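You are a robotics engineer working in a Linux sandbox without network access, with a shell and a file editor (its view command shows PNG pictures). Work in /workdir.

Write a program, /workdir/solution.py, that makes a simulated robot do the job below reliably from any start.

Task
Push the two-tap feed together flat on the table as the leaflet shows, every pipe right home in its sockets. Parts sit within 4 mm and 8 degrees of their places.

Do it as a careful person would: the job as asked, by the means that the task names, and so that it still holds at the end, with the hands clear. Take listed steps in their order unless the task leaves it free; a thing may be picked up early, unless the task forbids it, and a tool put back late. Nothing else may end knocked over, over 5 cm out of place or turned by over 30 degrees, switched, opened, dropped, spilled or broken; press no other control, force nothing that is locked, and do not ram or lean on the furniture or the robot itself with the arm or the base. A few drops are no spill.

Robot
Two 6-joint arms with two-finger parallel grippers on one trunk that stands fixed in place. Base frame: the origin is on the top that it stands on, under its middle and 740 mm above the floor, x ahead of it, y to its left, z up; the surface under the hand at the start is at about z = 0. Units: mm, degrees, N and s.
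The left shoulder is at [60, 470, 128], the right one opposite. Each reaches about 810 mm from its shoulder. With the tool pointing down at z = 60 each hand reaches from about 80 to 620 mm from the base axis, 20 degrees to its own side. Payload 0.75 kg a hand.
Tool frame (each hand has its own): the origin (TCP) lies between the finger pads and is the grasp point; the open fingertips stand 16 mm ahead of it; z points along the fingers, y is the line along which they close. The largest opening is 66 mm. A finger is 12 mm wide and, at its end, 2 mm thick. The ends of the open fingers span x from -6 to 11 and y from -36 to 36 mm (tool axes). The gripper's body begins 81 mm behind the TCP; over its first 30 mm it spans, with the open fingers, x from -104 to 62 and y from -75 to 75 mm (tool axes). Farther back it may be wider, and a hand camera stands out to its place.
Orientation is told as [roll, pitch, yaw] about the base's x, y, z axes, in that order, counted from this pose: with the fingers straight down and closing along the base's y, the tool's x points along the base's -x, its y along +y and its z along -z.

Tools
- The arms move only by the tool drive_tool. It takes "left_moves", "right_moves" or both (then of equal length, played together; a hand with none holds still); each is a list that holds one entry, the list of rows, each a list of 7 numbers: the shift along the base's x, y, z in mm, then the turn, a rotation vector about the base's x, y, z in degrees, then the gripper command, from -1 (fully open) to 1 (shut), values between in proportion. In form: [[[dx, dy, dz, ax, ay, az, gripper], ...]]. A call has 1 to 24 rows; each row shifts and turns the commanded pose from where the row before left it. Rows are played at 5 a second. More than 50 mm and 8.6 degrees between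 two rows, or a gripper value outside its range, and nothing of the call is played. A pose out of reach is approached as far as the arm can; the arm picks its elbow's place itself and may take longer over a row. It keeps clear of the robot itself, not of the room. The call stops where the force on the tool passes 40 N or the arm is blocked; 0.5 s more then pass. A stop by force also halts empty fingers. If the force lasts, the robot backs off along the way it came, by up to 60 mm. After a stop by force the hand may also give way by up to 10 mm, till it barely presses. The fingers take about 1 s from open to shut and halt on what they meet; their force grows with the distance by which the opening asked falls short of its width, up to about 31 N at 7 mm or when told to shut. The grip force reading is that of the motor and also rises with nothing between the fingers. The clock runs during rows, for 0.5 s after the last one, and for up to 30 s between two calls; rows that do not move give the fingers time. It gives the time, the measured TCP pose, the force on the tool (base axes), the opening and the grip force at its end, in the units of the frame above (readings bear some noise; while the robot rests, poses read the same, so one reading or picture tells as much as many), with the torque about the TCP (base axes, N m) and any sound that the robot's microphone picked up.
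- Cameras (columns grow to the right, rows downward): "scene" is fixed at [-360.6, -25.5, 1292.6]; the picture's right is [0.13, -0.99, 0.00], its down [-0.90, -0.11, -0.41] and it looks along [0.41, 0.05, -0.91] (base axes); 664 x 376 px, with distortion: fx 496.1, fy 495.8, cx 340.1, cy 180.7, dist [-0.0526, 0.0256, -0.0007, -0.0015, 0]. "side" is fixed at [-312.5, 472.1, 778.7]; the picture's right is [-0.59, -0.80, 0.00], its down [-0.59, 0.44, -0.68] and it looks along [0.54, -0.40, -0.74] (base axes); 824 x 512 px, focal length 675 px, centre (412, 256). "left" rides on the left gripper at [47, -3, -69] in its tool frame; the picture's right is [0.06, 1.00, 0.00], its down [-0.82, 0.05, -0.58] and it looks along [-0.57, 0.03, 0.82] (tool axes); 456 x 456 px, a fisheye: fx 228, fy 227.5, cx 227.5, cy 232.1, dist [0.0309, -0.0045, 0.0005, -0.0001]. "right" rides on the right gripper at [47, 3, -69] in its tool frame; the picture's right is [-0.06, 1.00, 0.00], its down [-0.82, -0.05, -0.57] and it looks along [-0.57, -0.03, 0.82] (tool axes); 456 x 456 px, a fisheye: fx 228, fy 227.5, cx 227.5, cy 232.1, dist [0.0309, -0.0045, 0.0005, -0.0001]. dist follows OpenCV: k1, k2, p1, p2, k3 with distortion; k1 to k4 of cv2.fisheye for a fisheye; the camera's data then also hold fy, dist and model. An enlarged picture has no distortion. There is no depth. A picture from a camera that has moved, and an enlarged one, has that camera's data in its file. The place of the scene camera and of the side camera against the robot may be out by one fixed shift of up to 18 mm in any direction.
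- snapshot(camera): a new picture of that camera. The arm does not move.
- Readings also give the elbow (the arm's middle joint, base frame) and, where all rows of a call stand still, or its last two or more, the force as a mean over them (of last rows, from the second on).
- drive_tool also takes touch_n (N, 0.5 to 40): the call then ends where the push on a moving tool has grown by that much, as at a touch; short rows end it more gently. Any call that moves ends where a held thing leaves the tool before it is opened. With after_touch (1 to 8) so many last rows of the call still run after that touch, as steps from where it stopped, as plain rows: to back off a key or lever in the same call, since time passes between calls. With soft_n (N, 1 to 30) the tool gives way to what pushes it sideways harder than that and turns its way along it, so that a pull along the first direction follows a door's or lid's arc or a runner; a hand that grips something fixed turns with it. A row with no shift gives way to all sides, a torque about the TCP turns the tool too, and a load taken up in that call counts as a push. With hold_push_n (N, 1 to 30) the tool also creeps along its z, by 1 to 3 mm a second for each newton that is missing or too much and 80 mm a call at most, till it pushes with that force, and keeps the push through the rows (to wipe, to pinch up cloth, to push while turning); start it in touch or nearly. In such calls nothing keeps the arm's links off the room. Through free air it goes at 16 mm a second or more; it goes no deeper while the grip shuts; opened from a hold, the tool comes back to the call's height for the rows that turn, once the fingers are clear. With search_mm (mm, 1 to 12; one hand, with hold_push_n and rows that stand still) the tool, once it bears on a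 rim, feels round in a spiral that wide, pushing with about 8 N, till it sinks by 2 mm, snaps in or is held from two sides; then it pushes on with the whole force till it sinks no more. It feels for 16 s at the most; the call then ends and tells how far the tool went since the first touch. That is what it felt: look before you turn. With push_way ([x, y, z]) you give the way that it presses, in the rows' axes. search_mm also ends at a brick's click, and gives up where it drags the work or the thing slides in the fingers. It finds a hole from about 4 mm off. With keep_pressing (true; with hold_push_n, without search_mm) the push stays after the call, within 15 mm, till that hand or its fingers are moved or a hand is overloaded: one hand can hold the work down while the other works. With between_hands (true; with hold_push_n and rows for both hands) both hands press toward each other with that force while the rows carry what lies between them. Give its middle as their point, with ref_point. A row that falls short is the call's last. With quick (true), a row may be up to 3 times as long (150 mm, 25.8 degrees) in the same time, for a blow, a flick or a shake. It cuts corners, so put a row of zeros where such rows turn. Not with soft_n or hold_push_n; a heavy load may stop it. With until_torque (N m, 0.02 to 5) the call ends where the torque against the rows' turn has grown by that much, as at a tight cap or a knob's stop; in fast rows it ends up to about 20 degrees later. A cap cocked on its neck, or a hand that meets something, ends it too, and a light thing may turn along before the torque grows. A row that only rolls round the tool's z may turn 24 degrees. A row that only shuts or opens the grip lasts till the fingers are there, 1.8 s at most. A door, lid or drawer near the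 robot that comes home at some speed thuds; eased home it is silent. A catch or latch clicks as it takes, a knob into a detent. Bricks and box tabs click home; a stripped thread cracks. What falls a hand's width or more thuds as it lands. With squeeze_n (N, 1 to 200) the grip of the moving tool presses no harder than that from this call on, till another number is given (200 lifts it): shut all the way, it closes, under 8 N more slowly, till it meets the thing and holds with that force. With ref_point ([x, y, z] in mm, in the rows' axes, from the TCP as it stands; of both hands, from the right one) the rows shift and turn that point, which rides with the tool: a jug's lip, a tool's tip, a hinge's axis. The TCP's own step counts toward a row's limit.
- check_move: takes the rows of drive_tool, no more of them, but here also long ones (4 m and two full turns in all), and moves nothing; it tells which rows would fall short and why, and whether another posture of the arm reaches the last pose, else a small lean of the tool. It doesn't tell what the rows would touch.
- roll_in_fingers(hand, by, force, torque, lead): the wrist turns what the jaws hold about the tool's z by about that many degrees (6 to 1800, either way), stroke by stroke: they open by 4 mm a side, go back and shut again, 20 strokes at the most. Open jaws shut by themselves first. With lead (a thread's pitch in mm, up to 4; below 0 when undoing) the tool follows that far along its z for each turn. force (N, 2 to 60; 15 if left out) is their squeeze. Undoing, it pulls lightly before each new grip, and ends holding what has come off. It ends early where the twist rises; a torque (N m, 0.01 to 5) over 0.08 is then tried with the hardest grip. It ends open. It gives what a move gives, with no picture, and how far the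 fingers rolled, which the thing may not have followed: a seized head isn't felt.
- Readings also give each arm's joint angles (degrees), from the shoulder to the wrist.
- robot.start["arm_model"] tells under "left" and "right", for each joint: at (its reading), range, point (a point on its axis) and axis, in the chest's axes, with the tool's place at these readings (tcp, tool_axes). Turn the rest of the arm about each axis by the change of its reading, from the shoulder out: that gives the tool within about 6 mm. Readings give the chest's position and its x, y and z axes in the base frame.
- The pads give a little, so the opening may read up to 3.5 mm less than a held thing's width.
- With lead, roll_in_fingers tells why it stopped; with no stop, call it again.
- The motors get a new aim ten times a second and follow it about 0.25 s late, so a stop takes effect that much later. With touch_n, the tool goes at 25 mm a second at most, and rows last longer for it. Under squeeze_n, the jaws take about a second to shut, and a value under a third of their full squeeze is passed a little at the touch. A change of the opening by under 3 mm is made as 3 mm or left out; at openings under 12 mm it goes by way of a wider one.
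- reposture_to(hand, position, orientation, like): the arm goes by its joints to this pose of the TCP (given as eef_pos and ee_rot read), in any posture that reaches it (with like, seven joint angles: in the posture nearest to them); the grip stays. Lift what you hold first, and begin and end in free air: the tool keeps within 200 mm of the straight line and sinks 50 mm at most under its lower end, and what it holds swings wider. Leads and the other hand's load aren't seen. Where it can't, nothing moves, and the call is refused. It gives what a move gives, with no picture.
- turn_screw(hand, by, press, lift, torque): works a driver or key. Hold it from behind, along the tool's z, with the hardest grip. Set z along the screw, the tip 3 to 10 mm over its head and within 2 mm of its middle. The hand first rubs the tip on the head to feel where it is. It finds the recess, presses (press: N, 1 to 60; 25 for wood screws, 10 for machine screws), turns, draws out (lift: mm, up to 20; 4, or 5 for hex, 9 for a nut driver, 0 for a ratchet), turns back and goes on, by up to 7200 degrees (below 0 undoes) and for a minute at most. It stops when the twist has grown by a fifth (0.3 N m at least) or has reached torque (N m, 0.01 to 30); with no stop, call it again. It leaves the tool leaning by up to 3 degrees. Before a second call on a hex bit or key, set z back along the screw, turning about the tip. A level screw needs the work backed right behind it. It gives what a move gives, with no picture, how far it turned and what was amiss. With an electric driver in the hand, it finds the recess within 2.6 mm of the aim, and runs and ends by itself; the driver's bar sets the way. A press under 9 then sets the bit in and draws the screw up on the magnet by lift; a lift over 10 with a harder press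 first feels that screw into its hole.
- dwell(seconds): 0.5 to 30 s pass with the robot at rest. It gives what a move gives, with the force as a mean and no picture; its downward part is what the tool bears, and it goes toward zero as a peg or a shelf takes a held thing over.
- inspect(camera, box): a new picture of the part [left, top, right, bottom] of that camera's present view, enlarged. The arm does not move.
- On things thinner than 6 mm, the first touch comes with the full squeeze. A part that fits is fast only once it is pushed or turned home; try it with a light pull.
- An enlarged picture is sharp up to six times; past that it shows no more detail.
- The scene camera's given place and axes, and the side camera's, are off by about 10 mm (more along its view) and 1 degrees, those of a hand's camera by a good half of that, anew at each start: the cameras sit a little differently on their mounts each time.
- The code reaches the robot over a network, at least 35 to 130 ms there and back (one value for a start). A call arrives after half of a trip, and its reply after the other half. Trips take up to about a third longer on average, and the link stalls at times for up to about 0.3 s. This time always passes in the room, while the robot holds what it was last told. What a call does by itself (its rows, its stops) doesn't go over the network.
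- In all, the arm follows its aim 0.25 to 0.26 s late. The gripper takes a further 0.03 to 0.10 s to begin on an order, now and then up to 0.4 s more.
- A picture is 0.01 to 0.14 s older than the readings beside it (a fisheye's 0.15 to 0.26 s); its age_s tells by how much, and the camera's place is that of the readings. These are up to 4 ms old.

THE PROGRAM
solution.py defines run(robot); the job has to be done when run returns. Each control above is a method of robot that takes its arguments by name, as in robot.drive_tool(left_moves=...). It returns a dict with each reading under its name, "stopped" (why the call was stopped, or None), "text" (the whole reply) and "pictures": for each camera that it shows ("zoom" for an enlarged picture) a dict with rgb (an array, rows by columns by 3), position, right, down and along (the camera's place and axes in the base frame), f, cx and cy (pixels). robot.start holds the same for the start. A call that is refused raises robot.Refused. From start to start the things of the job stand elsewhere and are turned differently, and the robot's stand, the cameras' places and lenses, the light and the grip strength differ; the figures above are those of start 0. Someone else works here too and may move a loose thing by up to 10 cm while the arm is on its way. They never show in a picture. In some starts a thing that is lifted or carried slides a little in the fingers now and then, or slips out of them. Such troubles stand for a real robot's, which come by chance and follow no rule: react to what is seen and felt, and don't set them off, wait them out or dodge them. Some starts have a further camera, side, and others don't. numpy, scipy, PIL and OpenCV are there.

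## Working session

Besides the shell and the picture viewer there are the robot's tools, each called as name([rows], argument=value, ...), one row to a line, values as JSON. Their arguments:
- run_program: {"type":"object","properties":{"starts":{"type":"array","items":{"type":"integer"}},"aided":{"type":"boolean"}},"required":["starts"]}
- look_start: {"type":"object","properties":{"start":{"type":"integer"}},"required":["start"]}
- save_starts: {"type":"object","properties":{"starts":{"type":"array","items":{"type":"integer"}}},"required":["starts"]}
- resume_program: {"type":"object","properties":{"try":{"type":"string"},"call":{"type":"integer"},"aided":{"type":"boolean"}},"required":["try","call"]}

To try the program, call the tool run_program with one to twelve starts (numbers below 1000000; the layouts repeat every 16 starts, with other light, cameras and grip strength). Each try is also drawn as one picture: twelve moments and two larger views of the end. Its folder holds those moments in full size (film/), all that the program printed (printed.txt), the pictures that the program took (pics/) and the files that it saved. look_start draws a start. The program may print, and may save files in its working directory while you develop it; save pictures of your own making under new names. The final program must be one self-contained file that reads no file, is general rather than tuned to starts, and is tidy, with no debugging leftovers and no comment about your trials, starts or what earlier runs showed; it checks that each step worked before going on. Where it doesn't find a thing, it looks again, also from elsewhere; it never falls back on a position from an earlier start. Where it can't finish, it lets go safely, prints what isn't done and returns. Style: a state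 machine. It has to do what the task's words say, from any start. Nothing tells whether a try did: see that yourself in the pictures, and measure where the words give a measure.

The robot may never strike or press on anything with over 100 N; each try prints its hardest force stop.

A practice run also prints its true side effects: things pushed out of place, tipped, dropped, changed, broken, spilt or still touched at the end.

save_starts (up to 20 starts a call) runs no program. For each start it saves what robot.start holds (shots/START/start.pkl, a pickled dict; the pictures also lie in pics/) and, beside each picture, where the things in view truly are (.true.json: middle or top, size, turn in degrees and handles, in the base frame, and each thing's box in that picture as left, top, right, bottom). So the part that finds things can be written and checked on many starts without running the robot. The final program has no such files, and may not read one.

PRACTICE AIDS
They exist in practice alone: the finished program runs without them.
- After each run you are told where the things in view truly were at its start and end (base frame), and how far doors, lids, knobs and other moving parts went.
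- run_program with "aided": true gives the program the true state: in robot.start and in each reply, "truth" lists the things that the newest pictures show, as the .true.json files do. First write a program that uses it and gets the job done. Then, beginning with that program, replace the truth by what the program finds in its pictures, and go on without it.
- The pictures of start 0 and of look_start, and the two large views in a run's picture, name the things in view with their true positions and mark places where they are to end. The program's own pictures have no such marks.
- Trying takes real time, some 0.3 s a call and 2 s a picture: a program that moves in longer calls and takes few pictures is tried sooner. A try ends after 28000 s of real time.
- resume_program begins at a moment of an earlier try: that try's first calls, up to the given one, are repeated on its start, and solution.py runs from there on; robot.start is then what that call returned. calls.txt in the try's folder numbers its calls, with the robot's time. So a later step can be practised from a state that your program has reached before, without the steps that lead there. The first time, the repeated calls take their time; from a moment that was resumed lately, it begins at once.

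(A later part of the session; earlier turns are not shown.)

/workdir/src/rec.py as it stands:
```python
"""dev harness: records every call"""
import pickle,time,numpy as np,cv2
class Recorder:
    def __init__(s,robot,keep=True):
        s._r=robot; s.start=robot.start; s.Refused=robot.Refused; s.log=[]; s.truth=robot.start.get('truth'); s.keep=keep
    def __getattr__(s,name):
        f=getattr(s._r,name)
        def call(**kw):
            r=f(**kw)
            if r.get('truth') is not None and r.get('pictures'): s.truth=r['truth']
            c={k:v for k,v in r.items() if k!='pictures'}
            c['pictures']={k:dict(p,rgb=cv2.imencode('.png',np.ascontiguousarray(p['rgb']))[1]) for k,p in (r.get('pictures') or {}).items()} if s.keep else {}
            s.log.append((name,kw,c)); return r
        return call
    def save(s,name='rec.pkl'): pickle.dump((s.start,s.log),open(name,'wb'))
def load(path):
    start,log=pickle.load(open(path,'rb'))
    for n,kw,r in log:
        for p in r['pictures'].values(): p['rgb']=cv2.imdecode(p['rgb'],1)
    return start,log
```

```bash
cd /workdir && cat parts/70_planning.py; cat src/harness.py
```

```text
# ---------------------------------------------------------------- planning

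HOVER, LEAD_IN, TRAVEL_ROOM = 65.0, 12.0, 15.0
FIXED_BALLS = np.vstack([MAST_BALLS, COLUMN_BALLS, PLINTH_BALLS]) + [0, 0, 0, 6]
FINGERS = 2 * len(FINGER_BALLS)


class Setback(Exception):
    """Something did not go as planned; the job goes on from what is then seen."""


def above(T, distance=HOVER):
    return T @ frame(-distance * EZ)


def resting(arm):
    return arm.joints_to(frame((230, 345 * arm.side, 175), tool_axes(-60 * arm.side, 10)))


class Grip:
    """An arm's hold across a part, `back` mm behind one of its ports; facing 0 looks out of that port."""

    def __init__(self, arm, shape, port, back, facing, lean, spare=10, roll=0):
        self.arm, self.port, self.opening = arm, port, 2 * (shape.radius + spare)
        self.T = (shape.ports[port] @ frame(-back * EX, rot(roll * EX) @ tool_axes(facing, lean))
                  @ frame((-PAD_X, 0, shape.radius - 21 - abs(roll) / 7)))


def carrying_grips(arms, shape):
    """All ways to carry a part, the most upright first."""
    ports = range(len(shape.ports))
    middle = [(0, length(shape.ports[0][:3, 3]))] if shape.is_pipe or shape is SOCKET else [(port, 15) for port in ports]
    ends = [(port, 18 if shape.is_pipe else 9) for port in ports]
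    kinds = [(middle, 10, 0), (middle + ends, 5, 0)] + [(middle + ends, 5, roll) for roll in (12, -12, 22, -22)]
    return [Grip(arm, shape, port, back, facing, lean, spare, roll) for places, spare, roll in kinds
            for lean in (0, 15, -15, 30) for port, back in places for facing in (0, 180) for arm in arms]


class Step:
    """One part of the leaflet: where it goes, against the tee's frame, and what is held while it goes on."""

    def __init__(self, name, shape, side=0, port=0, parent=None, parent_port=0, steady=None):
        self.name, self.shape, self.side, self.port = name, shape, side, port
        self.parent, self.parent_port, self.steady = parent, parent_port, steady
        self.part, self.place, self.depth = None, np.eye(4), 0.0
        if parent:
            self.depth = shape.depths[port] + parent.shape.depths[parent_port]
            mouth = parent.place @ parent.shape.ports[parent_port]
            self.place = mouth @ flat(-self.depth, 0, 0, 180) @ inverse(shape.ports[port])

    def backed_off(self, distance):
        return shifted(self.place, -distance * (self.place @ self.shape.ports[self.port])[:3, 0])

    def shortfall(self, part):
        """How far a part, with the pipe between it and the steadied fitting, is from being home."""
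        place = self.steady.part.T @ inverse(self.steady.place) @ self.place
        return (place - part.T)[:3, 3] @ (place @ self.shape.ports[self.port])[:3, 0]

    def holds(self, arms):
        """Pairs of a grip that pushes the part on and a grip that steadies the feed, the best first."""
        back = 2 * length(self.shape.ports[0][:3, 3]) - 20 if self.shape.is_pipe else 11 if self.shape is ELBOW else 24
        for lean, other_lean, other_back in [(25, 25, 15), (25, 32, 9), (17, 32, 9), (10, 36, 7)]:
            for arm, other in (arms, arms[::-1]):
                if self.side * arm.side >= 0:
                    port = self.steady.port if self.steady.parent else int(other.side > 0)
                    yield (Grip(arm, self.shape, self.port, back, 0, lean),
                           Grip(other, self.steady.shape, port, other_back, 180, other_lean))


def leaflet_steps():
    sides = {"left": 1, "right": -1}
    tee = Step("tee", TEE)
    runs = [Step(f"{name} long pipe", LONG_PIPE, side, 0, tee, int(side > 0), tee) for name, side in sides.items()]
    elbows = [Step(f"{name} elbow", ELBOW, run.side, int(run.side > 0), run, 1, tee) for name, run in zip(sides, runs)]
    drops = [Step(f"{name} short pipe", SHORT_PIPE, elbow.side, 0, elbow, 1 - elbow.port, elbow)
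             for name, elbow in zip(sides, elbows)]
    sockets = [Step(f"{name} socket", SOCKET, drop.side, 0, drop, 1, drop.parent) for name, drop in zip(sides, drops)]
    return [tee, *runs, *elbows, *drops, *sockets, Step("branch pipe", SHORT_PIPE, 0, 0, tee, 2, tee)]


class Planner:
    """Finds grips, places and routes that keep clear of the robot, the leaflet and the parts."""

    def __init__(self, world):
        self.map, self.arms, self.random = world, world.arms, np.random.default_rng(0)
        self.table, self.shunned = None, []

    def other(self, arm):
        return self.arms[arm is self.arms[0]]

    def obstacles(self, arm, but=(), at_rest=False):
        other = self.other(arm)
        return np.vstack([FIXED_BALLS, other.balls(resting(other) if at_rest else None) + [0, 0, 0, 3]]
                         + [part.balls for part in self.map.known if part not in but and part.arm is not arm])

    def room(self, arm, joints, opening, obstacles, load=NO_BALLS, floor=-np.inf):
        """The distance to spare round an arm and its load."""
        stretch = 2 * (np.minimum(joints - JOINT_RANGE[:, 0], JOINT_RANGE[:, 1] - joints).min() + 1)
        if stretch < -8:
            return stretch
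        balls = np.vstack([arm.balls(joints, opening), placed(arm.tool_at(joints), load)])
        heights = balls[:, 2] - balls[:, 3]
        return min(stretch, gaps(balls, obstacles).min(), heights.min() - floor,
                   heights[FINGERS:FINGERS + len(PALM_BALLS)].min() - 34,
                   self.map.leaflet.gap(balls) - 12 if self.map.leaflet else np.inf)

    def can_take(self, grip, T, obstacles, spare=2.0):
        if any(arm is grip.arm and length(difference(T @ grip.T, pose)) < 8 for arm, pose in self.shunned):
            return False
        return all(self.room(grip.arm, grip.arm.joints_to(above(T @ grip.T, height)), grip.opening, obstacles) > spare
                   for height in (0, HOVER, 15, 35))

    def route(self, arm, goal):
        """Joint angles that lead through free air to the joint angles `goal`."""
        obstacles, start = self.obstacles(arm), arm.joints
        load = placed(arm.held.local, arm.held.shape.balls) if arm.held else NO_BALLS
        opening = max(arm.opening, (1 - arm.grip) * FULL_OPENING / 2)
        ends = [(q, self.room(arm, q, opening, obstacles, load, 32)) for q in (start, goal)]

        def travel(a, b):
            return length((a - b) * [8, 8, 6, 3, 3, 2])

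        def free(q):
            needed = min([TRAVEL_ROOM] + [room - 2 + 0.08 * travel(q, end) for end, room in ends])
            return self.room(arm, q, opening, obstacles, load, 32) > needed

        for attempt in range(600 if ends[1][1] > -8 else 0):
            spread, path = 15 + 0.25 * attempt, [goal]
            if attempt:
                offset = spread * (self.random.normal(size=3) * [1, 1, 0.4] + 0.8 * EZ)
                shares = np.sort(self.random.uniform(-0.3, 1.3, 2)).clip(0, 1)
                path = [arm.joints_to(shifted(arm.tool_at(start + share * (goal - start)), offset))
                        for share in shares] + path
            if all(map(free, path)) and all(free(q) for a, b in zip([start] + path, path)
                                            for q in np.linspace(a, b, int(travel(a, b) / 20) + 2)[1:-1]):
                return path
        raise Setback(f"no free way for the {arm.name} arm")

    def hands_for(self, step, origin):
        """The room to spare and the two grips with which a step is best done."""
        options = []
        for grip, steady in step.holds(self.arms):
            holding = origin @ step.steady.place @ steady.T
            poses = [origin @ step.backed_off(distance) @ grip.T for distance in (-4, step.depth + LEAD_IN)]
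            rooms = []
            for T in (holding, above(holding)):
                joints = steady.arm.joints_to(T)
                others = np.vstack([FIXED_BALLS, steady.arm.balls(joints, steady.opening)])
                rooms += [self.room(steady.arm, joints, steady.opening, FIXED_BALLS)]
                rooms += [self.room(grip.arm, grip.arm.joints_to(pose), grip.opening, others)
                          for pose in poses + [above(pose) for pose in poses]]
            options.append((min(rooms), grip, steady))
            if min(rooms) > 4:
                break
        return max(options, key=lambda option: option[0])

    def choose_origin(self, steps):
        """The place for the tee, on the table between the arms, that leaves the hands most room."""
        standing = np.concatenate([part.balls[:, 0] for part in self.map.known] + [[0, self.map.leaflet.T[0, 3]]])
        self.table = standing.min(), standing.max()

        def merit(origin):
            rooms = [min(self.hands_for(step, origin)[0], 8) for step in steps[1:]]
            return (sum(rooms) + 5 * min(rooms) - 0.05 * abs(origin[0, 3] - 150)
                    + min(0, self.on_table(origin[:2, 3])))

        return max((flat(x, 0, FITTING_RADIUS, -90) for x in range(110, 241, 10)), key=merit)

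    def on_table(self, point):
        """How far a point lies within the strip on which things were seen to stand."""
        return min(point[0] - self.table[0], self.table[1] - point[0])

    def zone(self, step, origin):
        """Balls that cover what a step's part and the fingers pass through."""
        if step.parent is None:
            return placed(origin, step.shape.balls)
        _, grip, steady = self.hands_for(step, origin)
        places = [origin @ step.backed_off(distance) for distance in (0, step.depth + LEAD_IN)]
        hands = [(grip, T) for T in places] + [(steady, origin @ step.steady.place)]
        return np.vstack([placed(T, step.shape.balls) for T in places]
                         + [arm_balls(T @ hold.T, T[:3, 3], hold.opening)[:FINGERS] for hold, T in hands])

    def fitting_grips(self, step, origin):
        """The grips with which a part can be brought to its place."""
        if step.parent is None:
            return [grip for grip in carrying_grips(self.arms, TEE)[:36] if self.can_take(grip, origin, FIXED_BALLS)]
        grip = self.hands_for(step, origin)[1]
        turned = copy.copy(grip)
        turned.T, turned.port = flat(0, 0, 0, 180) @ grip.T, 1
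        return [grip, turned] if step.shape.is_pipe else [grip]

    def first_fit(self, grips, part, T):
        """The first of the grips that can take the part if it lies at T."""
        obstacles = {arm: self.obstacles(arm, [part], at_rest=True) for arm in self.arms}
        return next((grip for grip in grips if self.can_take(grip, T, obstacles[grip.arm])), None)

    def transfer(self, part, zone, near, next_grips=None):
        """A grip, of the nearer arm if it can be, and a place to which it can carry a part; or None."""
        for arm in sorted(self.arms, key=lambda arm: -arm.side * part.T[1, 3]):
            obstacles = self.obstacles(arm, [part], at_rest=True)
            usable = (grip for grip in carrying_grips([arm], part.shape) if self.can_take(grip, part.T, obstacles))
            plan = self.find_place(part, list(itertools.islice(usable, 4)), zone, near, next_grips)
            if plan:
                return plan
        return None

    def find_place(self, part, grips, zone, near, next_grips=None):
        """One of the grips and a free place outside `zone`, from where one of `next_grips` can take the part."""
        obstacles = {arm: self.obstacles(arm, [part], at_rest=True) for arm in self.arms}
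        taken = np.vstack([zone + [0, 0, 0, 28], FIXED_BALLS + [0, 0, 0, 25]]
                          + [other.balls + [0, 0, 0, 26] for other in self.map.known if other is not part])
        spots = [spot for spot in itertools.product(range(-100, 400, 20), range(-380, 381, 20))
                 if grips and self.on_table(spot) > 12 and gaps(np.array([[*spot, 16, 13]]), taken).min() > 0]
        for spot in sorted(spots, key=lambda spot: length(near[:2] - spot)):
            for turn in sorted(range(-180, 180, 30), key=abs):
                T = flat(*spot, part.shape.radius, heading(part.T[:3, 0]) + turn)
                balls = placed(T, part.shape.balls)
                if (gaps(balls, taken).min() < 0 or self.map.leaflet.gap(balls) < 45
                        or min(map(self.on_table, balls)) < -5):
                    continue
                if next_grips is None or any(self.can_take(grip, T, obstacles[grip.arm], 8) for grip in next_grips):
                    for grip in grips:
                        if self.can_take(grip, T, obstacles[grip.arm], 5):
                            return grip, T
        return None

    def view_of(self, arm, point, height):
        """Joint angles, near the present ones, at which the camera looks down on a point; or None."""
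        obstacles = self.obstacles(arm, at_rest=True)
        views = [arm.joints_to(frame(np.r_[point[:2], height] - back * toward(facing), tool_axes(facing, lean)))
                 for facing in range(0, 360, 30) for back, lean in ((55, 25), (-70, 10))]
        views.sort(key=lambda joints: np.abs(joints - arm.joints).sum())
        return next((joints for joints in views if self.room(arm, joints, FULL_OPENING, obstacles) > 12), None)


"""development wrapper round the program: logs, checkpoints, overlays, resume"""
import sys,os,glob,pickle,copyreg,time,importlib,traceback,gzip
import numpy as np,cv2
sys.path[:0]=['/workdir/src','/workdir/tmp']
import rec,dv
def program(text=None):
    import types
    m=types.ModuleType('feed'); sys.modules['feed']=m
    src=text or ''.join(open(f).read() for f in sorted(glob.glob('/workdir/parts/*.py')))
    open('/workdir/tmp/feed_cat.py','w').write(src)
    exec(compile(src,'/workdir/tmp/feed_cat.py','exec'),m.__dict__)
    copyreg.pickle(m.Shape,lambda s:(shape_named,(s.name,)))
    return m
def shape_named(n): return [s for s in sys.modules['feed'].KIT if s.name==n][0]
def dump(job):
    r=job.rig.robot; job.rig.robot=None
    try: return pickle.dumps(job)
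    finally: job.rig.robot=r
def joint_text(j):
    d,o,t=j.state(); return 'depth %.1f off %s turn %s'%(d,o,t)
def feed_text(F,job):
    tee=job.steps[0].part
    if tee is None or tee.local is None: return ''
    o=F.flat(*tee.T[:2,3],16,F.heading(tee.T[:3,0])); out='tee %s %.1f '%(o[:2,3],F.heading(o[:3,0]))
    for s in job.steps[1:]:
        if s.part is not None and s.part.local is not None and (not s.shape.is_pipe or not any(c.parent is s and c.part for c in job.steps)):
            d=F.difference(F.inverse(o)@s.part.T,s.place); out+=' %s %.1f(%.1f,%.1f,%.1f)'%(''.join(w[0] for w in s.name.split()),s.shortfall(s.part),d[0],d[1],d[5])
    return out
def instrument(F,R,verbose=1,stop=None,save=True):
    """prints states and looks; keeps checkpoints"""
    R.points=[]; R.looks=0; R.job=None; t0=time.time()
    def wrap(name):
        f=getattr(F.Job,name)
        def g(self):
            R.job=self; R.points.append((len(R.log),name,dump(self)))
            print('[%d] %s %s %s %s  (%.0fs)'%(len(R.log),name.upper(),self.step.name if self.step else '',self.part.shape.name if self.part else '',self.grip.arm.name if self.grip else '',time.time()-t0),feed_text(F,self) if name in('decide','finish','nudge') else '')
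            if stop and stop(self,name): return None
            return f(self)
        g.__name__=name; setattr(F.Job,name,g)
    for n in STATES:
        if hasattr(F.Job,n): wrap(n)
    look=F.Rig.look
    def look2(self,*arms,**kw):
        pics=look(self,*arms,**kw); job=R.job; M=self.map
        if save:
            os.makedirs('ov',exist_ok=True)
            for k,p in enumerate(pics): cv2.imwrite('ov/%04d_%s.jpg'%(len(R.log)-len(pics)+k,p.arm.name),dv.overlay(M,p,2,gamma=.8))
        if verbose>0:
            s='   look %d %s'%(len(R.log),'+'.join(a.name[0] for a in arms))
            if job.part is not None and job.part.local is not None:
                s+=' seen %d/%.2f'%(job.part.seen,job.part.agreement)
                if job.joint and job.joint.part is job.part and job.part.arm: s+=' '+joint_text(job.joint)+' z %.1f'%job.joint.frames()[1][2,3]+' par %d/%.2f'%(job.joint.parent.seen,job.joint.parent.agreement)
                elif R.truth: s+=' err %s'%dv.part_error(job.part,R.truth)
            print(s,'known',len(M.known))
        return pics
    F.Rig.look=look2
    if verbose>1:
        follow=F.Rig.follow
        def follow2(self,arm,path,pace):
            follow(self,arm,path,pace); r=R.log[-1][2]
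            print('     move %d %s n=%d miss %s F %s'%(len(R.log),arm.name[0],len(path),F.difference(arm.tool,arm.tool_at(path[-1])),np.array(r[arm.name+'_contact_force'])))
        F.Rig.follow=follow2
STATES='calibrate survey decide search clear relay carry fetch hold line_up enter push release finish recover inspect nudge lay_down'.split()
def run(robot,verbose=1,stop=None,resume=None,patch=None,text=None):
    F=program(text); R=rec.Recorder(robot); out=sys.stdout; sys.stdout=open('log.txt','w'); t0=time.time()
    if patch: patch(F,R)
    instrument(F,R,verbose,stop)
    try:
        if resume:
            path,call=resume; _,name,blob=[p for p in pickle.load(gzip.open(path+'/points.pkl')) if p[0]==call][-1]
            job=pickle.loads(blob); job.rig.robot=R; R.log+=[('pad',{},{'pictures':{}})]*call; job.run(getattr(job,name))
        else: F.run(R)
    except Exception: print(traceback.format_exc())
    finally:
        R.save(); pickle.dump(R.points,gzip.open('points.pkl','wb',1))
        job=R.job; M=job.map
        line='END %ds calls %d setbacks %d nudges %d known %d %s'%(time.time()-t0,len(R.log),job.setbacks,job.nudges,len(M.known),feed_text(F,job)); print(line)
        if R.truth:
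            import judge; things=[]
            for cam in [c for c in('scene','side','left','right') if c in robot.start['pictures'] or c=='scene']:
                things+=[t for t in robot.snapshot(camera=cam)['truth'] if not any(t['centre']==u['centre'] for u in things)]
            print(judge.judge(things))
        sys.stdout.close(); sys.stdout=out
        L=[l for l in open('log.txt').read().split('\n') if l and l[0] not in '[ ']
        print('\n'.join(l[:260] for l in (L if len(L)<9 else L[:4]+['...']+L[-4:])))
```

```bash
cd /workdir && cat parts/40_pictures.py; cat src/show.sh; src/show.sh 020_start0 653 760 m | cut -c1-200
```

```text
# ---------------------------------------------------------------- pictures

FINGER_CORNER = np.array([8.0, FULL_OPENING / 2 + 0.5, 16.0])
FINGER_FACES = np.array([[0, -1, -0.02, -0.3], [0, 1, 0.3, 7], [1, 0, 0.27, 12.4], [-1, 0, 0.22, 4],
                         [0, 0, 1, 16], [0, 0, -1, 85]])
MAST_BALLS = np.array([[0, 0, 4, 56], [0, 0, 30, 52], [0, 0, 70, 40]]
                      + [[0, 0, z, 30] for z in range(100, 600, 20)], float)
COLUMN_BALLS = np.array([[*shoulder(side)[:2], z, 68] for side in (1, -1) for z in (70, 125)])
PLINTH_BALLS = np.array([[*(shoulder(side)[:2] + spot[:2]), z, radius] for side in (1, -1) for spot, z, radius in
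                         [(88 * toward(angle), 42, 33) for angle in range(15, 360, 30)]
                         + [((x, y), 50, 42) for x in (-105, -162) for y in (-38, 38)]])
PATCH = np.dstack(np.meshgrid(*[np.arange(-70, 71, 2.5)] * 2, [0.0]))


def camera_frame(shot):
    axes = np.column_stack([shot["right"], shot["down"], shot["along"]])
    return frame(shot["position"], rot(rotvec(axes)))


def meets_balls(eye, rays, balls):
    offset = balls[:, :3] - eye
    along = rays @ offset.T
    return np.any((along > 0) & (length(offset) ** 2 - along ** 2 < balls[:, 3] ** 2), 1)


def meets_solid(eye, rays, faces):
    """Which rays meet a convex solid; each face is an outward normal and a distance."""
    slope = rays @ faces[:, :3].T + 1e-12
    reach = (faces[:, 3] - faces[:, :3] @ eye) / slope
    return np.where(slope < 0, reach, 0).max(1) < np.where(slope > 0, reach, np.inf).min(1)


def meets_fingers(eye, rays, T, opening):
    left, right = (meets_solid(apply(inverse(T), eye) * mirror - opening / 2 * EY, rays @ T[:3, :3] * mirror,
                               FINGER_FACES + [0, 0, 0, 1]) for mirror in ([1, 1, 1], [1, -1, 1]))
    return left | right


def summit(score, steps):
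    """Where each row of `score` peaks, between the steps, and the nearest step's index."""
    index, row = np.clip(score.argmax(1), 1, len(steps) - 2), np.arange(len(score))
    a, b, c = score[row, index - 1], score[row, index], score[row, index + 1]
    between = np.clip(0.5 * (a - c) / np.minimum(a - 2 * b + c, -1e-9), -1, 1)
    return steps[index] + between * (steps[1] - steps[0]), index


class Picture:
    """A hand camera's fisheye picture. The parts are bluer than the table, their brass is yellower."""

    def __init__(self, shot, arm):
        self.arm, self.joints = arm, arm.joints
        self.rgb = shot["rgb"].astype(np.float32)
        self.distortion = shot["dist"]
        self.focal, self.centre = np.array([shot["f"], shot["fy"]]), np.array([shot["cx"], shot["cy"]])
        smooth = cv2.GaussianBlur(self.rgb, (0, 0), 1.0)
        self.hue = np.log(smooth[..., :2].mean(2) + 6) - np.log(smooth[..., 2] + 6)
        self.light = smooth.mean(2)
        self.pixels = np.dstack(np.meshgrid(*map(np.arange, self.light.shape[::-1]))).astype(float)
        radius = length(self.pixels - self.centre)
        lit = cv2.erode((self.light > 20).astype(np.uint8), np.ones((3, 3))) > 0
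        self.inside = (radius < np.percentile(radius[lit], 99.8) - 5).astype(np.uint8)
        self.labels = None
        self.update_pose()

    def update_pose(self):
        self.T = self.arm.tool_at(self.joints) @ self.arm.mount
        self.eye = self.T[:3, 3]

    def stretch(self, angle):
        return np.polyval([*self.distortion[::-1], 1], angle ** 2)

    def project(self, points):
        local = (points - self.eye) @ self.T[:3, :3]
        angle = np.minimum(np.arctan2(length(local[..., :2]), local[..., 2]), 1.6)[..., None]
        return unit(local[..., :2]) * angle * self.stretch(angle) * self.focal + self.centre

    def rays(self, pixels):
        plane = (np.asarray(pixels, float) - self.centre) / self.focal
        angle = seen = length(plane)[..., None]
        for _ in range(4):
            angle = seen / self.stretch(angle)
        return np.concatenate([unit(plane) * np.sin(angle), np.cos(angle)], -1) @ self.T[:3, :3].T

    def on_plane(self, pixels, z):
        rays = self.rays(pixels)
        return self.eye + rays * (self.eye[2] - z) / np.maximum(-rays[..., 2:], 0.05)

    @staticmethod
    def sample(image, pixels, mode=cv2.INTER_LINEAR, outside=0):
        if not pixels.size:
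            return np.zeros(pixels.shape[:-1], image.dtype)
        grid = np.clip(pixels, -1e4, 1e4).astype(np.float32).reshape(len(pixels), -1, 2)
        values = cv2.remap(image, grid, None, mode, borderMode=cv2.BORDER_CONSTANT, borderValue=outside)
        return values.reshape(pixels.shape[:-1] + image.shape[2:])

    def label_at(self, pixels):
        return self.sample(self.labels, pixels, cv2.INTER_NEAREST, HIDDEN)

    def classify(self, hidden):
        """Labels each pixel; `hidden` tells which rays end on something known that is not a part."""
        rays = self.rays(self.pixels[1::3, 1::3])
        masked = hidden(self.eye, rays.reshape(-1, 3)).reshape(rays.shape[:2]) | (rays[..., 2] > -0.3)
        masked = cv2.resize(masked.astype(np.uint8), self.light.shape[::-1], interpolation=cv2.INTER_NEAREST)
        shown = (masked == 0) & (self.inside > 0)
        bright = shown & (self.light > 0.6 * np.percentile(self.light[self.inside > 0], 80))
        bright = bright if bright.any() else self.inside > 0
        blue = np.percentile(self.hue[bright], 60) - self.hue
        peak = np.minimum(cv2.dilate(blue, np.ones((7, 7))), 0.4)
        base = np.clip(cv2.erode(blue, np.ones((9, 9))), 0, 0.1)
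        self.shade = self.light / np.median(self.light[bright])
        self.labels = np.select([~shown, (peak > 0.16) & (blue > 0.38 * peak + 0.62 * base),
                                 (blue < -0.25) & (self.shade > 0.3), self.shade < 0.35, blue > 0.09],
                                [HIDDEN, GREY, BRASS, HIDDEN, PAPER], TABLE).astype(np.uint8)

    def edges(self, shape, T, others=(), hidden=None):
        """The visible edge points of a shape at T, with their places and directions in the picture."""
        points, tangents, normals, colours, creases = shape.outline(apply(inverse(T), self.eye))
        points, tangents, normals = apply(T, points), tangents @ T[:3, :3].T, normals @ T[:3, :3].T
        pixels, rays = self.project(points), unit(points + 0.9 * normals - self.eye)
        met = np.min([other.hit(at, self.eye, rays) for other, at in [(shape, T), *others]], 0)
        keep = met > length(points - self.eye) + np.where(creases, -5, 1.5)
        keep &= self.sample(self.inside, pixels, cv2.INTER_NEAREST) > 0
        if hidden:
            keep &= ~hidden(self.eye, rays)
        along = unit(self.project(points + 0.1 * tangents) - pixels)
        across = along[:, ::-1] * [-1, 1]
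        scale = 10 * np.sum(across * (self.project(points + 0.1 * normals) - pixels), 1)
        fields = dict(point=points, normal=normals, colour=colours, free=np.isinf(met) & ~creases, pixel=pixels,
                      along=along, across=across * np.sign(scale)[:, None], scale=np.abs(scale) + 1e-3)
        return {name: values[keep] for name, values in fields.items()}

    def offsets(self, edges, reach, sharp):
        """How far outside the predicted edges the real ones lie (mm), and how clear each is (0 to 1)."""
        spread = np.maximum(reach * edges["scale"], 2.0)[:, None]
        span = min(1.5 * spread.max(), 70) + 5
        steps, row = np.arange(-span, span + 0.1, 0.5 if sharp else 1.0), np.arange(len(spread))
        lines = edges["pixel"][:, None] + steps[:, None] * edges["across"][:, None]
        strips = lines[:, :, None] + np.array([-1.5, 0, 1.5])[:, None] * edges["along"][:, None, None]
        inside = gaussian_filter1d(self.sample(self.inside, lines, cv2.INTER_NEAREST) * 1.0, 3, axis=1) > 0.97
        window = np.exp(-0.5 * (steps / spread) ** 2) * (np.abs(steps) < 1.5 * spread) * inside
        if sharp:
            colour = self.sample(self.rgb, strips, cv2.INTER_CUBIC).mean(2)
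            slope = 2 * length(gaussian_filter1d(colour, 1.6, axis=1, order=1)
                               - gaussian_filter1d(colour, 5, axis=1, order=1))
            _, index = summit(slope * window, steps)
            between, _ = summit(np.take_along_axis(slope, index[:, None] + [-1, 0, 1], 1), np.array([-0.5, 0, 0.5]))
            clear = np.clip((slope[row, index] - 2) / 6, 0, 1) * inside[row, index]
            return (steps[index] + between) / edges["scale"], clear
        slope = gaussian_filter1d(self.sample(self.hue, strips).mean(2), 1.5, axis=1, order=1)
        slope *= np.where(edges["colour"] == BRASS, -1, 1)[:, None]
        slope *= np.clip(self.sample(self.light, lines) / 25 - 1, 0, 1)
        found, index = summit(slope * window, steps)
        clear = np.clip((slope[row, index] - 0.008) / 0.02, 0, 1) * edges["free"] * inside[row, index]
        return found / edges["scale"] + 0.4, clear

    def probes(self, edges, by):
        """Pixels `by` mm outside the free edges (inside, if negative)."""
        return (edges["pixel"] + by * edges["scale"][:, None] * edges["across"])[edges["free"]]

    def support(self, edges):
        """How many edge points can be judged, and the shares with the part inside and none outside."""
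        inner, outer = (self.label_at(self.probes(edges, by)) for by in (-4, 4))
        shown = inner != HIDDEN
        if shown.sum() < 20:
            return 0, 1.0, 1.0
        return shown.sum(), np.isin(inner[shown], (GREY, BRASS)).mean(), (outer != GREY).mean()

    def likeness(self, shape, poses, others):
        """For poses along a straight part's axis: on how many spots of that line the labels are as they should be."""
        spots = apply(poses[len(poses) // 2], [(x, y, 0) for x in range(-90, 91) for y in (-9, -5, 0, 5, 9)])
        pixels, rays = self.project(spots), unit(spots - self.eye)
        labels, glare = self.label_at(pixels), self.sample(self.shade.astype(np.float32), pixels) > 0.95
        rest = np.full(len(rays), np.inf)
        for other, T in others:
            rest = np.minimum(rest, other.hit(T, self.eye, rays))
        usable = (labels != HIDDEN) & (labels != PAPER) & ~(glare & (labels == GREY))
        scores = []
        for T in poses:
            hits = shape.hits(T, self.eye, rays)
            expected = np.where(hits.min(1) < rest, shape.tubes[hits.argmin(1), 7], labels)
            expected[np.isinf(hits.min(1)) & np.isinf(rest)] = TABLE
            scores.append(np.sum((expected == labels) & usable) / 5)
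        return np.array(scores)

    def match(self, blob):
        """The overlap, shape and pose of the part whose silhouette is most like a blob of pixels."""
        cells = (self.on_plane(self.pixels[blob], 15).mean(0) + PATCH).reshape(-1, 3)
        rays, pixels = unit(cells - self.eye), self.project(cells)
        filled = self.sample(blob.astype(np.uint8), pixels, cv2.INTER_NEAREST) > 0
        brass = filled & (self.label_at(pixels) == BRASS)
        if filled.sum() < 100:
            return 0, None, None
        centre = cells[filled].mean(0)

        def attempt(shape, yaw):
            T = flat(*centre[:2], shape.radius, yaw)
            T = shifted(T, -T[:3, :3] @ shape.balls[:, :3].mean(0))
            T = shifted(T, centre - cells[np.isfinite(shape.hit(T, self.eye, rays))].mean(0))
            covered = np.isfinite(shape.hit(T, self.eye, rays, swell=0.5))
            return (covered & filled).sum() / (covered | filled).sum(), shape, T

        def best(shape, yaws):
            return max((attempt(shape, yaw) for yaw in yaws), key=lambda entry: entry[0])

        if brass.sum() > 0.1 * filled.sum():
            rough = [attempt(SOCKET, heading(cells[brass].mean(0) - centre))]
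        else:
            along = heading(np.linalg.svd(cells[filled] - centre, full_matrices=False)[2][0])
            rough = [attempt(LONG_PIPE, along), attempt(SHORT_PIPE, along),
                     best(TEE, along + np.arange(0, 360, 30)), best(ELBOW, along + np.arange(15, 360, 30))]
        _, shape, T = max(rough, key=lambda entry: entry[0])
        return best(shape, heading(T[:3, 0]) + np.arange(-18, 19, 3))

    def strangers(self, known):
        """Overlaps, shapes and poses of whole parts in view that the `known` ones don't account for."""
        rest = np.isin(self.labels, (GREY, BRASS))
        rays, unexplained = self.rays(self.pixels[rest]), np.ones(rest.sum(), bool)
        for shape, T in known:
            near = unexplained & meets_balls(self.eye, rays, np.array([[*T[:3, 3], 65]]))
            unexplained[near] = np.isinf(shape.hit(T, self.eye, rays[near], swell=2))
        rest[rest] = unexplained
        for operation, size in ((cv2.MORPH_CLOSE, 5), (cv2.MORPH_OPEN, 3)):
            rest = cv2.morphologyEx(rest.astype(np.uint8), operation, np.ones((size, size)))
        count, blobs, sizes, spots = cv2.connectedComponentsWithStats(rest)
        found = []
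        for index in range(1, count):
            distance = length(self.on_plane(spots[index], 15) - self.eye)
            area = sizes[index, 4] * (distance / self.focal[0]) ** 2
            if distance > 1.9 * self.eye[2] or not 600 < area < 9000:
                continue
            blob = (blobs == index).astype(np.uint8)
            ring = cv2.dilate(blob, np.ones((13, 13))) > cv2.dilate(blob, np.ones((7, 7)))
            glare = np.median(self.light[blob > 0]) > 1.05 * np.median(self.light[ring])
            if (self.labels[ring] == TABLE).mean() > 0.4 and (self.labels[ring] == HIDDEN).mean() < 0.06 and not glare:
                found.append(self.match(blob > 0))
        return sorted((match for match in found if match[0] > 0.8), key=lambda match: -match[0])


def find_mount(arm, shots):
    """The camera's true place on the hand, from the corners of the open fingertips, or None."""
    pictures = [Picture(shot, arm) for shot in shots]
    light = np.max([shot["rgb"].mean(2) / np.percentile(shot["rgb"].mean(2), 80) for shot in shots], 0)
    picture, rays = pictures[-1], []
    for side in (-1, 1):
        expected = picture.project(apply(arm.tool, FINGER_CORNER * [1, side, 1]))
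        pixels = expected + np.dstack(np.meshgrid(*[np.arange(-45, 45, 0.25)] * 2))
        patch = picture.sample(light.astype(np.float32), pixels, cv2.INTER_CUBIC)
        dark = pixels[patch < (np.percentile(patch, 5) + np.percentile(patch, 70)) / 2]
        rays.append(picture.rays(dark[np.argmin(dark @ [0.5 * side, 1])]) @ arm.tool[:3, :3])
    normal = unit(np.cross(*rays))
    turn = rot(np.degrees(np.cross(unit(EY - normal[1] * normal), EY)))
    rays = np.array(rays) @ turn.T
    ranges = np.linalg.lstsq(np.c_[-rays[0], rays[1]], 2 * FINGER_CORNER[1] * EY, rcond=None)[0]
    mount = frame(FINGER_CORNER * [1, 0, 1] - ranges @ rays / 2, turn @ arm.mount[:3, :3])
    change = difference(mount, arm.given_mount)
    return mount if length(change[:3]) < 22 and length(change[3:]) < 2.5 else None


class Leaflet:
    """The standing leaflet: a tent whose frame lies in the middle of its front foot, x pointing back."""

    WIDTH, DEPTH, HEIGHT, LEAN = 420.0, 195.0, 268.0, np.radians(20)

    def __init__(self, T):
        self.T = T
        cosine, sine = np.cos(self.LEAN), np.sin(self.LEAN)
        self.faces = np.array([[-cosine, 0, sine, 0], [cosine, 0, sine, cosine * self.DEPTH], [0, 0, 1, self.HEIGHT],
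                               [0, 1, 0, self.WIDTH / 2], [0, -1, 0, self.WIDTH / 2]])

    def gap(self, balls):
        beyond = apply(inverse(self.T), balls[:, :3]) @ self.faces[:, :3].T - self.faces[:, 3]
        pair = np.c_[beyond[:, :3].max(1), beyond[:, 3:].max(1)]
        return (length(np.maximum(pair, 0)) + np.minimum(pair.max(1), 0) - balls[:, 3]).min()

    def meets(self, eye, rays):
        return meets_solid(apply(inverse(self.T), eye), rays @ self.T[:3, :3], np.vstack([self.faces, [0, 0, -1, 0]]))

    @classmethod
    def find(cls, pictures, cell=4.0):
        """Looks for a straight foot with printed paper behind it and bare table in front and beside it."""
        grid = np.dstack(np.meshgrid(np.arange(-500, 700, cell), np.arange(-600, 600, cell), [0.0]))
        votes = np.zeros(grid.shape[:2], np.float32)
        for picture in pictures:
            picture.update_pose()
            shade = picture.shade * picture.rgb.mean(2) / np.maximum(picture.light, 1)
            blank = cv2.morphologyEx(shade, cv2.MORPH_CLOSE, np.ones((7, 7)))
            table = picture.labels == TABLE
            ink = (shade < 0.6 * blank) & (blank > 0.7) & (cv2.blur(table * 1.0, (9, 9)) < 0.1) & (picture.inside > 0)
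            printed = (cv2.blur(ink * 1.0, (45, 45)) > 0.012) & np.isin(picture.labels, (PAPER, GREY))
            votes += picture.sample((1.0 * printed - table).astype(np.float32), picture.project(grid))
        votes = np.clip(votes, -1, 1)
        offsets = cell * np.dstack(np.meshgrid(*[np.arange(-64, 65)] * 2, [0.0]))

        def best(yaw):
            back, aside = np.moveaxis(np.abs(offsets @ rot(yaw * EZ) - 30 * EX)[..., :2], 2, 0)
            inner = np.clip((30 - back) / cell + 0.5, 0, 1) * np.clip((cls.WIDTH / 2 - aside) / cell + 0.5, 0, 1)
            outer = (offsets @ toward(yaw) > -25) & (offsets @ toward(yaw) < 60) & (aside < cls.WIDTH / 2 + 25)
            kernel = (2 * inner - outer).astype(np.float32)
            score = cv2.filter2D(votes, -1, kernel, borderType=cv2.BORDER_CONSTANT) / np.abs(kernel).sum()
            score[(grid - 150 * EX) @ toward(yaw) < 0] = -1
            return score.max(), yaw, grid.reshape(-1, 3)[score.argmax()]

        yaw = max(map(best, range(0, 360, 6)), key=lambda entry: entry[0])[1]
        score, yaw, foot = max(map(best, range(yaw - 5, yaw + 6)), key=lambda entry: entry[0])
        return cls(flat(*foot, yaw)) if score > 0.5 else None


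#!/bin/bash
# show.sh run from to [m]: log lines between two call numbers (m: with moves)
python - "$@" <<'P'
import sys,re
run,a,b=sys.argv[1],int(sys.argv[2]),int(sys.argv[3]); m=len(sys.argv)>4; k=0
for l in open(f'/workdir/runs/{run}/log.txt'):
    g=re.match(r'\[(\d+)\]|\s+(?:look|move) (\d+)',l)
    if g: k=int(g.group(1) or g.group(2))
    if a<=k<=b and (m or 'move' not in l[:10]): print(re.sub(r'\s+',' ',l).replace('[ ','[').replace(' known 10','').strip()[:200])
P
[653] RELEASE right socket socket right (0s)
look 662 l+r seen 141/0.77 err [2.5 -2.5 0. ]
[662] DECIDE right socket socket right (16s) tee [173.2 -0.8] -87.2 le 1.4(-1.4,0.1,-0.6) re 1.7(1.7,-0.6,-0.8) ls 2.3(-3.1,-2.1,-1.2) rs 13.3(-1.0,-13.9,-2.4)
[662] RELAY branch pipe short pipe (16s)
[662] CARRY branch pipe short pipe right (16s)
move 663 l n=3 miss [0.9 -2.3 3.3 -1. -1.2 -0.3] F [0.5 0.3 1.5]
move 665 r n=1 miss [1.3 -2.6 0.3 0.8 -1.7 -0.5] F [-0.3 -1.2 -1.1]
look 666 r seen 74/0.82 err [2.4 -3.1 -0. ]
move 667 r n=1 miss [-0.1 -0.2 -0.8 -0.1 0.2 0.2] F [1.3 -0.7 -0.2]
move 668 r n=1 miss [-1.2 -1.1 0.2 -0.1 -0.1 0. ] F [0.2 -0.7 -0.3]
move 669 r n=1 miss [-0.2 -1.2 -0.7 0. 0.2 0.1] F [-1.3 -1.2 -1.2]
move 672 r n=1 miss [-5.6 0.5 -8. -1. 0.9 -0.1] F [-3.7 -6.3 -1.8]
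look 673 r seen 67/1.00 err [3.8 -2. -1. ]
move 674 r n=1 miss [1. -0.5 0.6 0.1 0.3 0.2] F [-3.4 -6.5 -1.4]
move 675 r n=1 miss [-0.2 -0.7 -0.3 -0.1 -0.1 -0.2] F [-3. -6.9 -0.5]
look 678 r seen 67/0.74 err [3.3 -3. -0. ]
[678] DECIDE branch pipe short pipe right (34s) tee [172.9 -0.9] -87.6 le 1.6(-1.6,0.3,-0.3) re 1.3(1.3,0.3,-0.6) ls 2.4(-2.4,-2.1,-0.5) rs 13.1(-0.8,-12.7,-1.7)
[678] FETCH branch pipe short pipe left (34s)
move 680 r n=1 miss [2.2 -3.4 9.3 -1.8 -2.4 -0.3] F [0.3 1.1 1.3]
move 681 l n=1 miss [0. 5.4 -4.2 1.2 0.1 0.7] F [-2.1 2.6 -1. ]
look 682 l seen 67/0.74 err [3.2 -2.9 -0. ]
move 683 l n=1 miss [0.2 -0.8 -0.3 -0.3 -0.2 -0.1] F [-2.3 1.6 -1. ]
move 684 l n=1 miss [-0.5 1.2 -0.5 0.1 -0.3 -0.1] F [-2. 3.1 -0.4]
move 687 l n=1 miss [-2.6 -2.6 -0.6 -1.6 0.3 -0.6] F [2.4 -3.1 0.2]
look 688 l seen 55/0.86 depth -36.3 off [0. -1.6 58.2] turn [-0. 1. -1.] z 16.1 par 109/0.74
[688] HOLD branch pipe short pipe left (47s)
move 689 r n=1 miss [4.4 -9.2 -4.3 -1.3 -0.5 -1.3] F [-1.8 -3.3 -1.1]
look 690 r seen 33/0.97 depth -36.6 off [0.1 -1.2 58.7] turn [-0. 0.8 -0.7] z 16.0 par 107/0.86
move 691 r n=1 miss [1.8 -0.8 -0.1 -0.2 -0.2 -0.6] F [-1.7 -1.5 -0.5]
move 692 r n=1 miss [0.1 -1. 0. 0.1 -0.1 0. ] F [-0.7 -1. -0.1]
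look 695 l+r seen 47/0.77 depth -36.8 off [0.5 -3.5 58.2] turn [-0. 0.7 -1.3] z 16.3 par 178/0.77
move 696 l n=1 miss [-1. 0.6 -3.6 0.4 0.2 -0.1] F [-0.7 1.3 -1.7]
move 697 l n=1 miss [1.7 0.5 -1.7 0.2 0.1 0.2] F [-0.3 -1.2 -2.1]
[697] LINE_UP branch pipe short pipe left (64s)
look 699 l+r seen 48/0.49 depth -13.5 off [-0. 0.1 -1.5] turn [-0. 0.2 0.3] z 16.4 par 162/0.74
move 700 l n=1 miss [-1.2 -0.5 1.7 -0.2 -0.1 0.2] F [1.4 -3.3 -1.5]
move 701 l n=1 miss [0.4 -0.6 4.2 -0.2 -0.1 -0.3] F [0.2 -0.2 -0.4]
look 703 l+r seen 49/0.53 depth -3.9 off [0. 0. 4.4] turn [-0. 0.1 -0.3] z 16.3 par 151/0.77
move 704 l n=1 miss [0.6 -0.3 0.9 -0.1 -0.2 0.2] F [-0.2 1. -0.1]
look 706 l+r seen 63/0.67 depth -4.1 off [0. -0.5 0.9] turn [0. -0.3 0.2] z 16.4 par 152/0.78
[706] ENTER branch pipe short pipe left (79s)
move 707 l n=1 miss [0.1 1.4 -1.2 0.2 0.1 0.2] F [-3.7 4.7 -0.5]
move 708 l n=1 miss [0.2 -0.5 1. -0.2 -0. -0.2] F [-2. 0.6 -0.4]
look 711 l+r seen 47/0.61 depth 0.5 off [0. -0.7 -1.5] turn [0. -0.2 0.6] z 16.5 par 150/0.76
move 712 l n=1 miss [0.5 -0.4 0.8 0.1 -0.2 0.2] F [-1.5 2.7 -0.7]
look 715 l+r seen 49/0.63 depth -0.0 off [0. -1. -2.8] turn [0. -0. 0.3] z 16.3 par 153/0.79
move 716 l n=1 miss [-0.7 -0.3 0.5 -0.1 -0.1 -0.1] F [-4.2 7.4 0.3]
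look 719 l+r seen 53/0.67 depth -0.2 off [0. -0.6 -2.4] turn [0. -0.1 0.6] z 16.3 par 152/0.78
move 720 l n=1 miss [1.7 0.7 -3. 0.2 0.1 0.1] F [0.8 -0.8 -0.2]
move 721 l n=1 miss [-0.2 -1. -3. 0.2 0.1 0.1] F [5.5 -7. -1.1]
look 724 l+r seen 40/0.60 depth 6.7 off [-0. 0.3 0.1] turn [-0. 0.2 0.6] z 16.4 par 149/0.73
[724] PUSH branch pipe short pipe left (145s)
move 725 l n=1 miss [-0.9 -0.2 0.3 -0.2 0.2 -0. ] F [2. -2.5 -1.1]
look 729 l+r seen 31/0.76 depth 27.8 off [-0. 0.3 0.5] turn [-0. 0.2 -0.1] z 16.7 par 156/0.78
look 733 l+r seen 30/0.73 depth 27.9 off [-0. 0.2 0.5] turn [-0. 0.2 0.2] z 16.8 par 150/0.75
look 737 l+r seen 30/0.73 depth 27.7 off [-0. 0.3 0.5] turn [0. -0. 0.2] z 17.2 par 151/0.75
[737] RELEASE branch pipe short pipe left (179s)
look 746 l+r seen 63/0.66 err [1.6 -3.1 -0. ]
[746] DECIDE branch pipe short pipe left (202s) tee [168.6 2.1] -87.1 le 0.8(-0.8,1.7,-1.3) re 3.2(3.2,1.6,0.5) ls -0.2(-2.6,1.9,-1.2) rs 6.0(3.5,-4.4,-0.0) bp 1.1(-0.0,1.1,-0.0)
[746] INSPECT branch pipe short pipe left (202s)
move 747 r n=1 miss [-2.5 9.1 5.7 1.9 0.1 2.3] F [0.4 0.6 0.8]
move 748 l n=1 miss [-0.8 -2.8 4.2 -1. 0. -0. ] F [-0.3 0.3 -0.6]
look 749 l seen 47/0.96 err [1.8 -2.8 -0.2]
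move 750 l n=1 miss [-0.1 0.7 0.4 0.1 -0.2 -0.1] F [-0.3 -1.4 -1.1]
look 751 l seen 41/0.89 err [1.8 -2.8 -0.2]
move 753 l n=1 miss [0.2 -0.6 4.9 0.4 0.5 0.2] F [-0.1 0.9 0.6]
move 754 r n=1 miss [3.4 -8.6 -4.5 -1.6 -0.2 -1.3] F [0. 0.9 -1.2]
look 755 r seen 14/0.78 err [1.9 -2.9 -0.2]
move 756 r n=1 miss [2.1 -0.8 -2.7 0.1 -0.3 0.1] F [0. -0.8 0.4]
look 757 r seen 48/0.98 err [2.2 -3.1 -0.2]
[757] NUDGE right socket short pipe left (213s) tee [168.7 2.1] -87.0 le 1.0(-1.0,1.7,-1.1) re 3.2(3.2,1.6,0.1) ls 0.2(-3.0,1.5,-1.3) rs 12.1(2.8,-10.5,-0.5) bp 1.6(0.1,1.6,0.0)
move 760 r n=3 miss [-6.6 -7.1 -5.6 -3.8 3.8 0.9] F [-0.4 -1.3 -0.6]
```

```bash
cd /workdir && cat src/ed.py | head -30; cat tmp/track.py; python tmp/track.py 020_start0 653 663 socket,elbow -1 2>&1 | tail -20
```

```text
def sub(p,*pairs):
    p='/workdir/parts/'+[f for f in __import__('os').listdir('/workdir/parts') if f.startswith(str(p))][0]
    s=open(p).read()
    for a,b in pairs:
        assert s.count(a)==1,(p,s.count(a),a); s=s.replace(a,b)
    open(p,'w').write(s)
def between(p,a,b,new):
    p='/workdir/parts/'+[f for f in __import__('os').listdir('/workdir/parts') if f.startswith(str(p))][0]
    s=open(p).read(); i=s.index(a); j=s.index(b,i+1) if b else len(s)
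    open(p,'w').write(s[:i]+new+s[j:])
"""true centres over the calls: track.py run from to name"""
import sys,pickle
start,log=pickle.load(open(f'runs/{sys.argv[1]}/rec.pkl','rb')); last=None
for k in range(int(sys.argv[2]),int(sys.argv[3])):
    t=sorted((x['name'][-6:],*map(int,x['centre']),int(x['yaw'])) for x in log[k][2].get('truth') or [] if any(n in x['name'] for n in sys.argv[4].split(',')) and (len(sys.argv)<6 or x['centre'][1]*float(sys.argv[5])>0))
    if log[k][0]=='snapshot' and t and t!=last: print(k+1,*t); last=t
661 (' elbow', 160, -121, 16, 92) ('socket', 75, -138, 16, 89)
```

```bash
cd /workdir && python - <<'P'
import sys; sys.path[:0]=['src','tmp']
import rec,numpy as np
L=rec.load('runs/020_start0')
log=L[1] if isinstance(L,tuple) else L
print(type(L))
try:
  for k in range(653,662):
    n,a,r=log[k][:3]
    print(k,n,{x:(y if 'moves' not in x else np.round(np.sum(y[0],0),1).tolist()) for x,y in a.items()})
    if 'right_eef_pos' in r: print('    R',r['right_eef_pos'],r['right_ee_rot'],r['right_contact_force'],r['right_grip_width'],r['right_grip_force'],' L',r['left_eef_pos'],r['left_contact_force'],r['left_grip_width'],r['left_grip_force'])
except Exception as e: print(e)
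P
```

```text
Traceback (most recent call last):
  File "<stdin>", line 3, in <module>
  File "/workdir/src/rec.py", line 17, in load
    start,log=pickle.load(open(path,'rb'))
                          ~~~~^^^^^^^^^^^
IsADirectoryError: [Errno 21] Is a directory: 'runs/020_start0'
```

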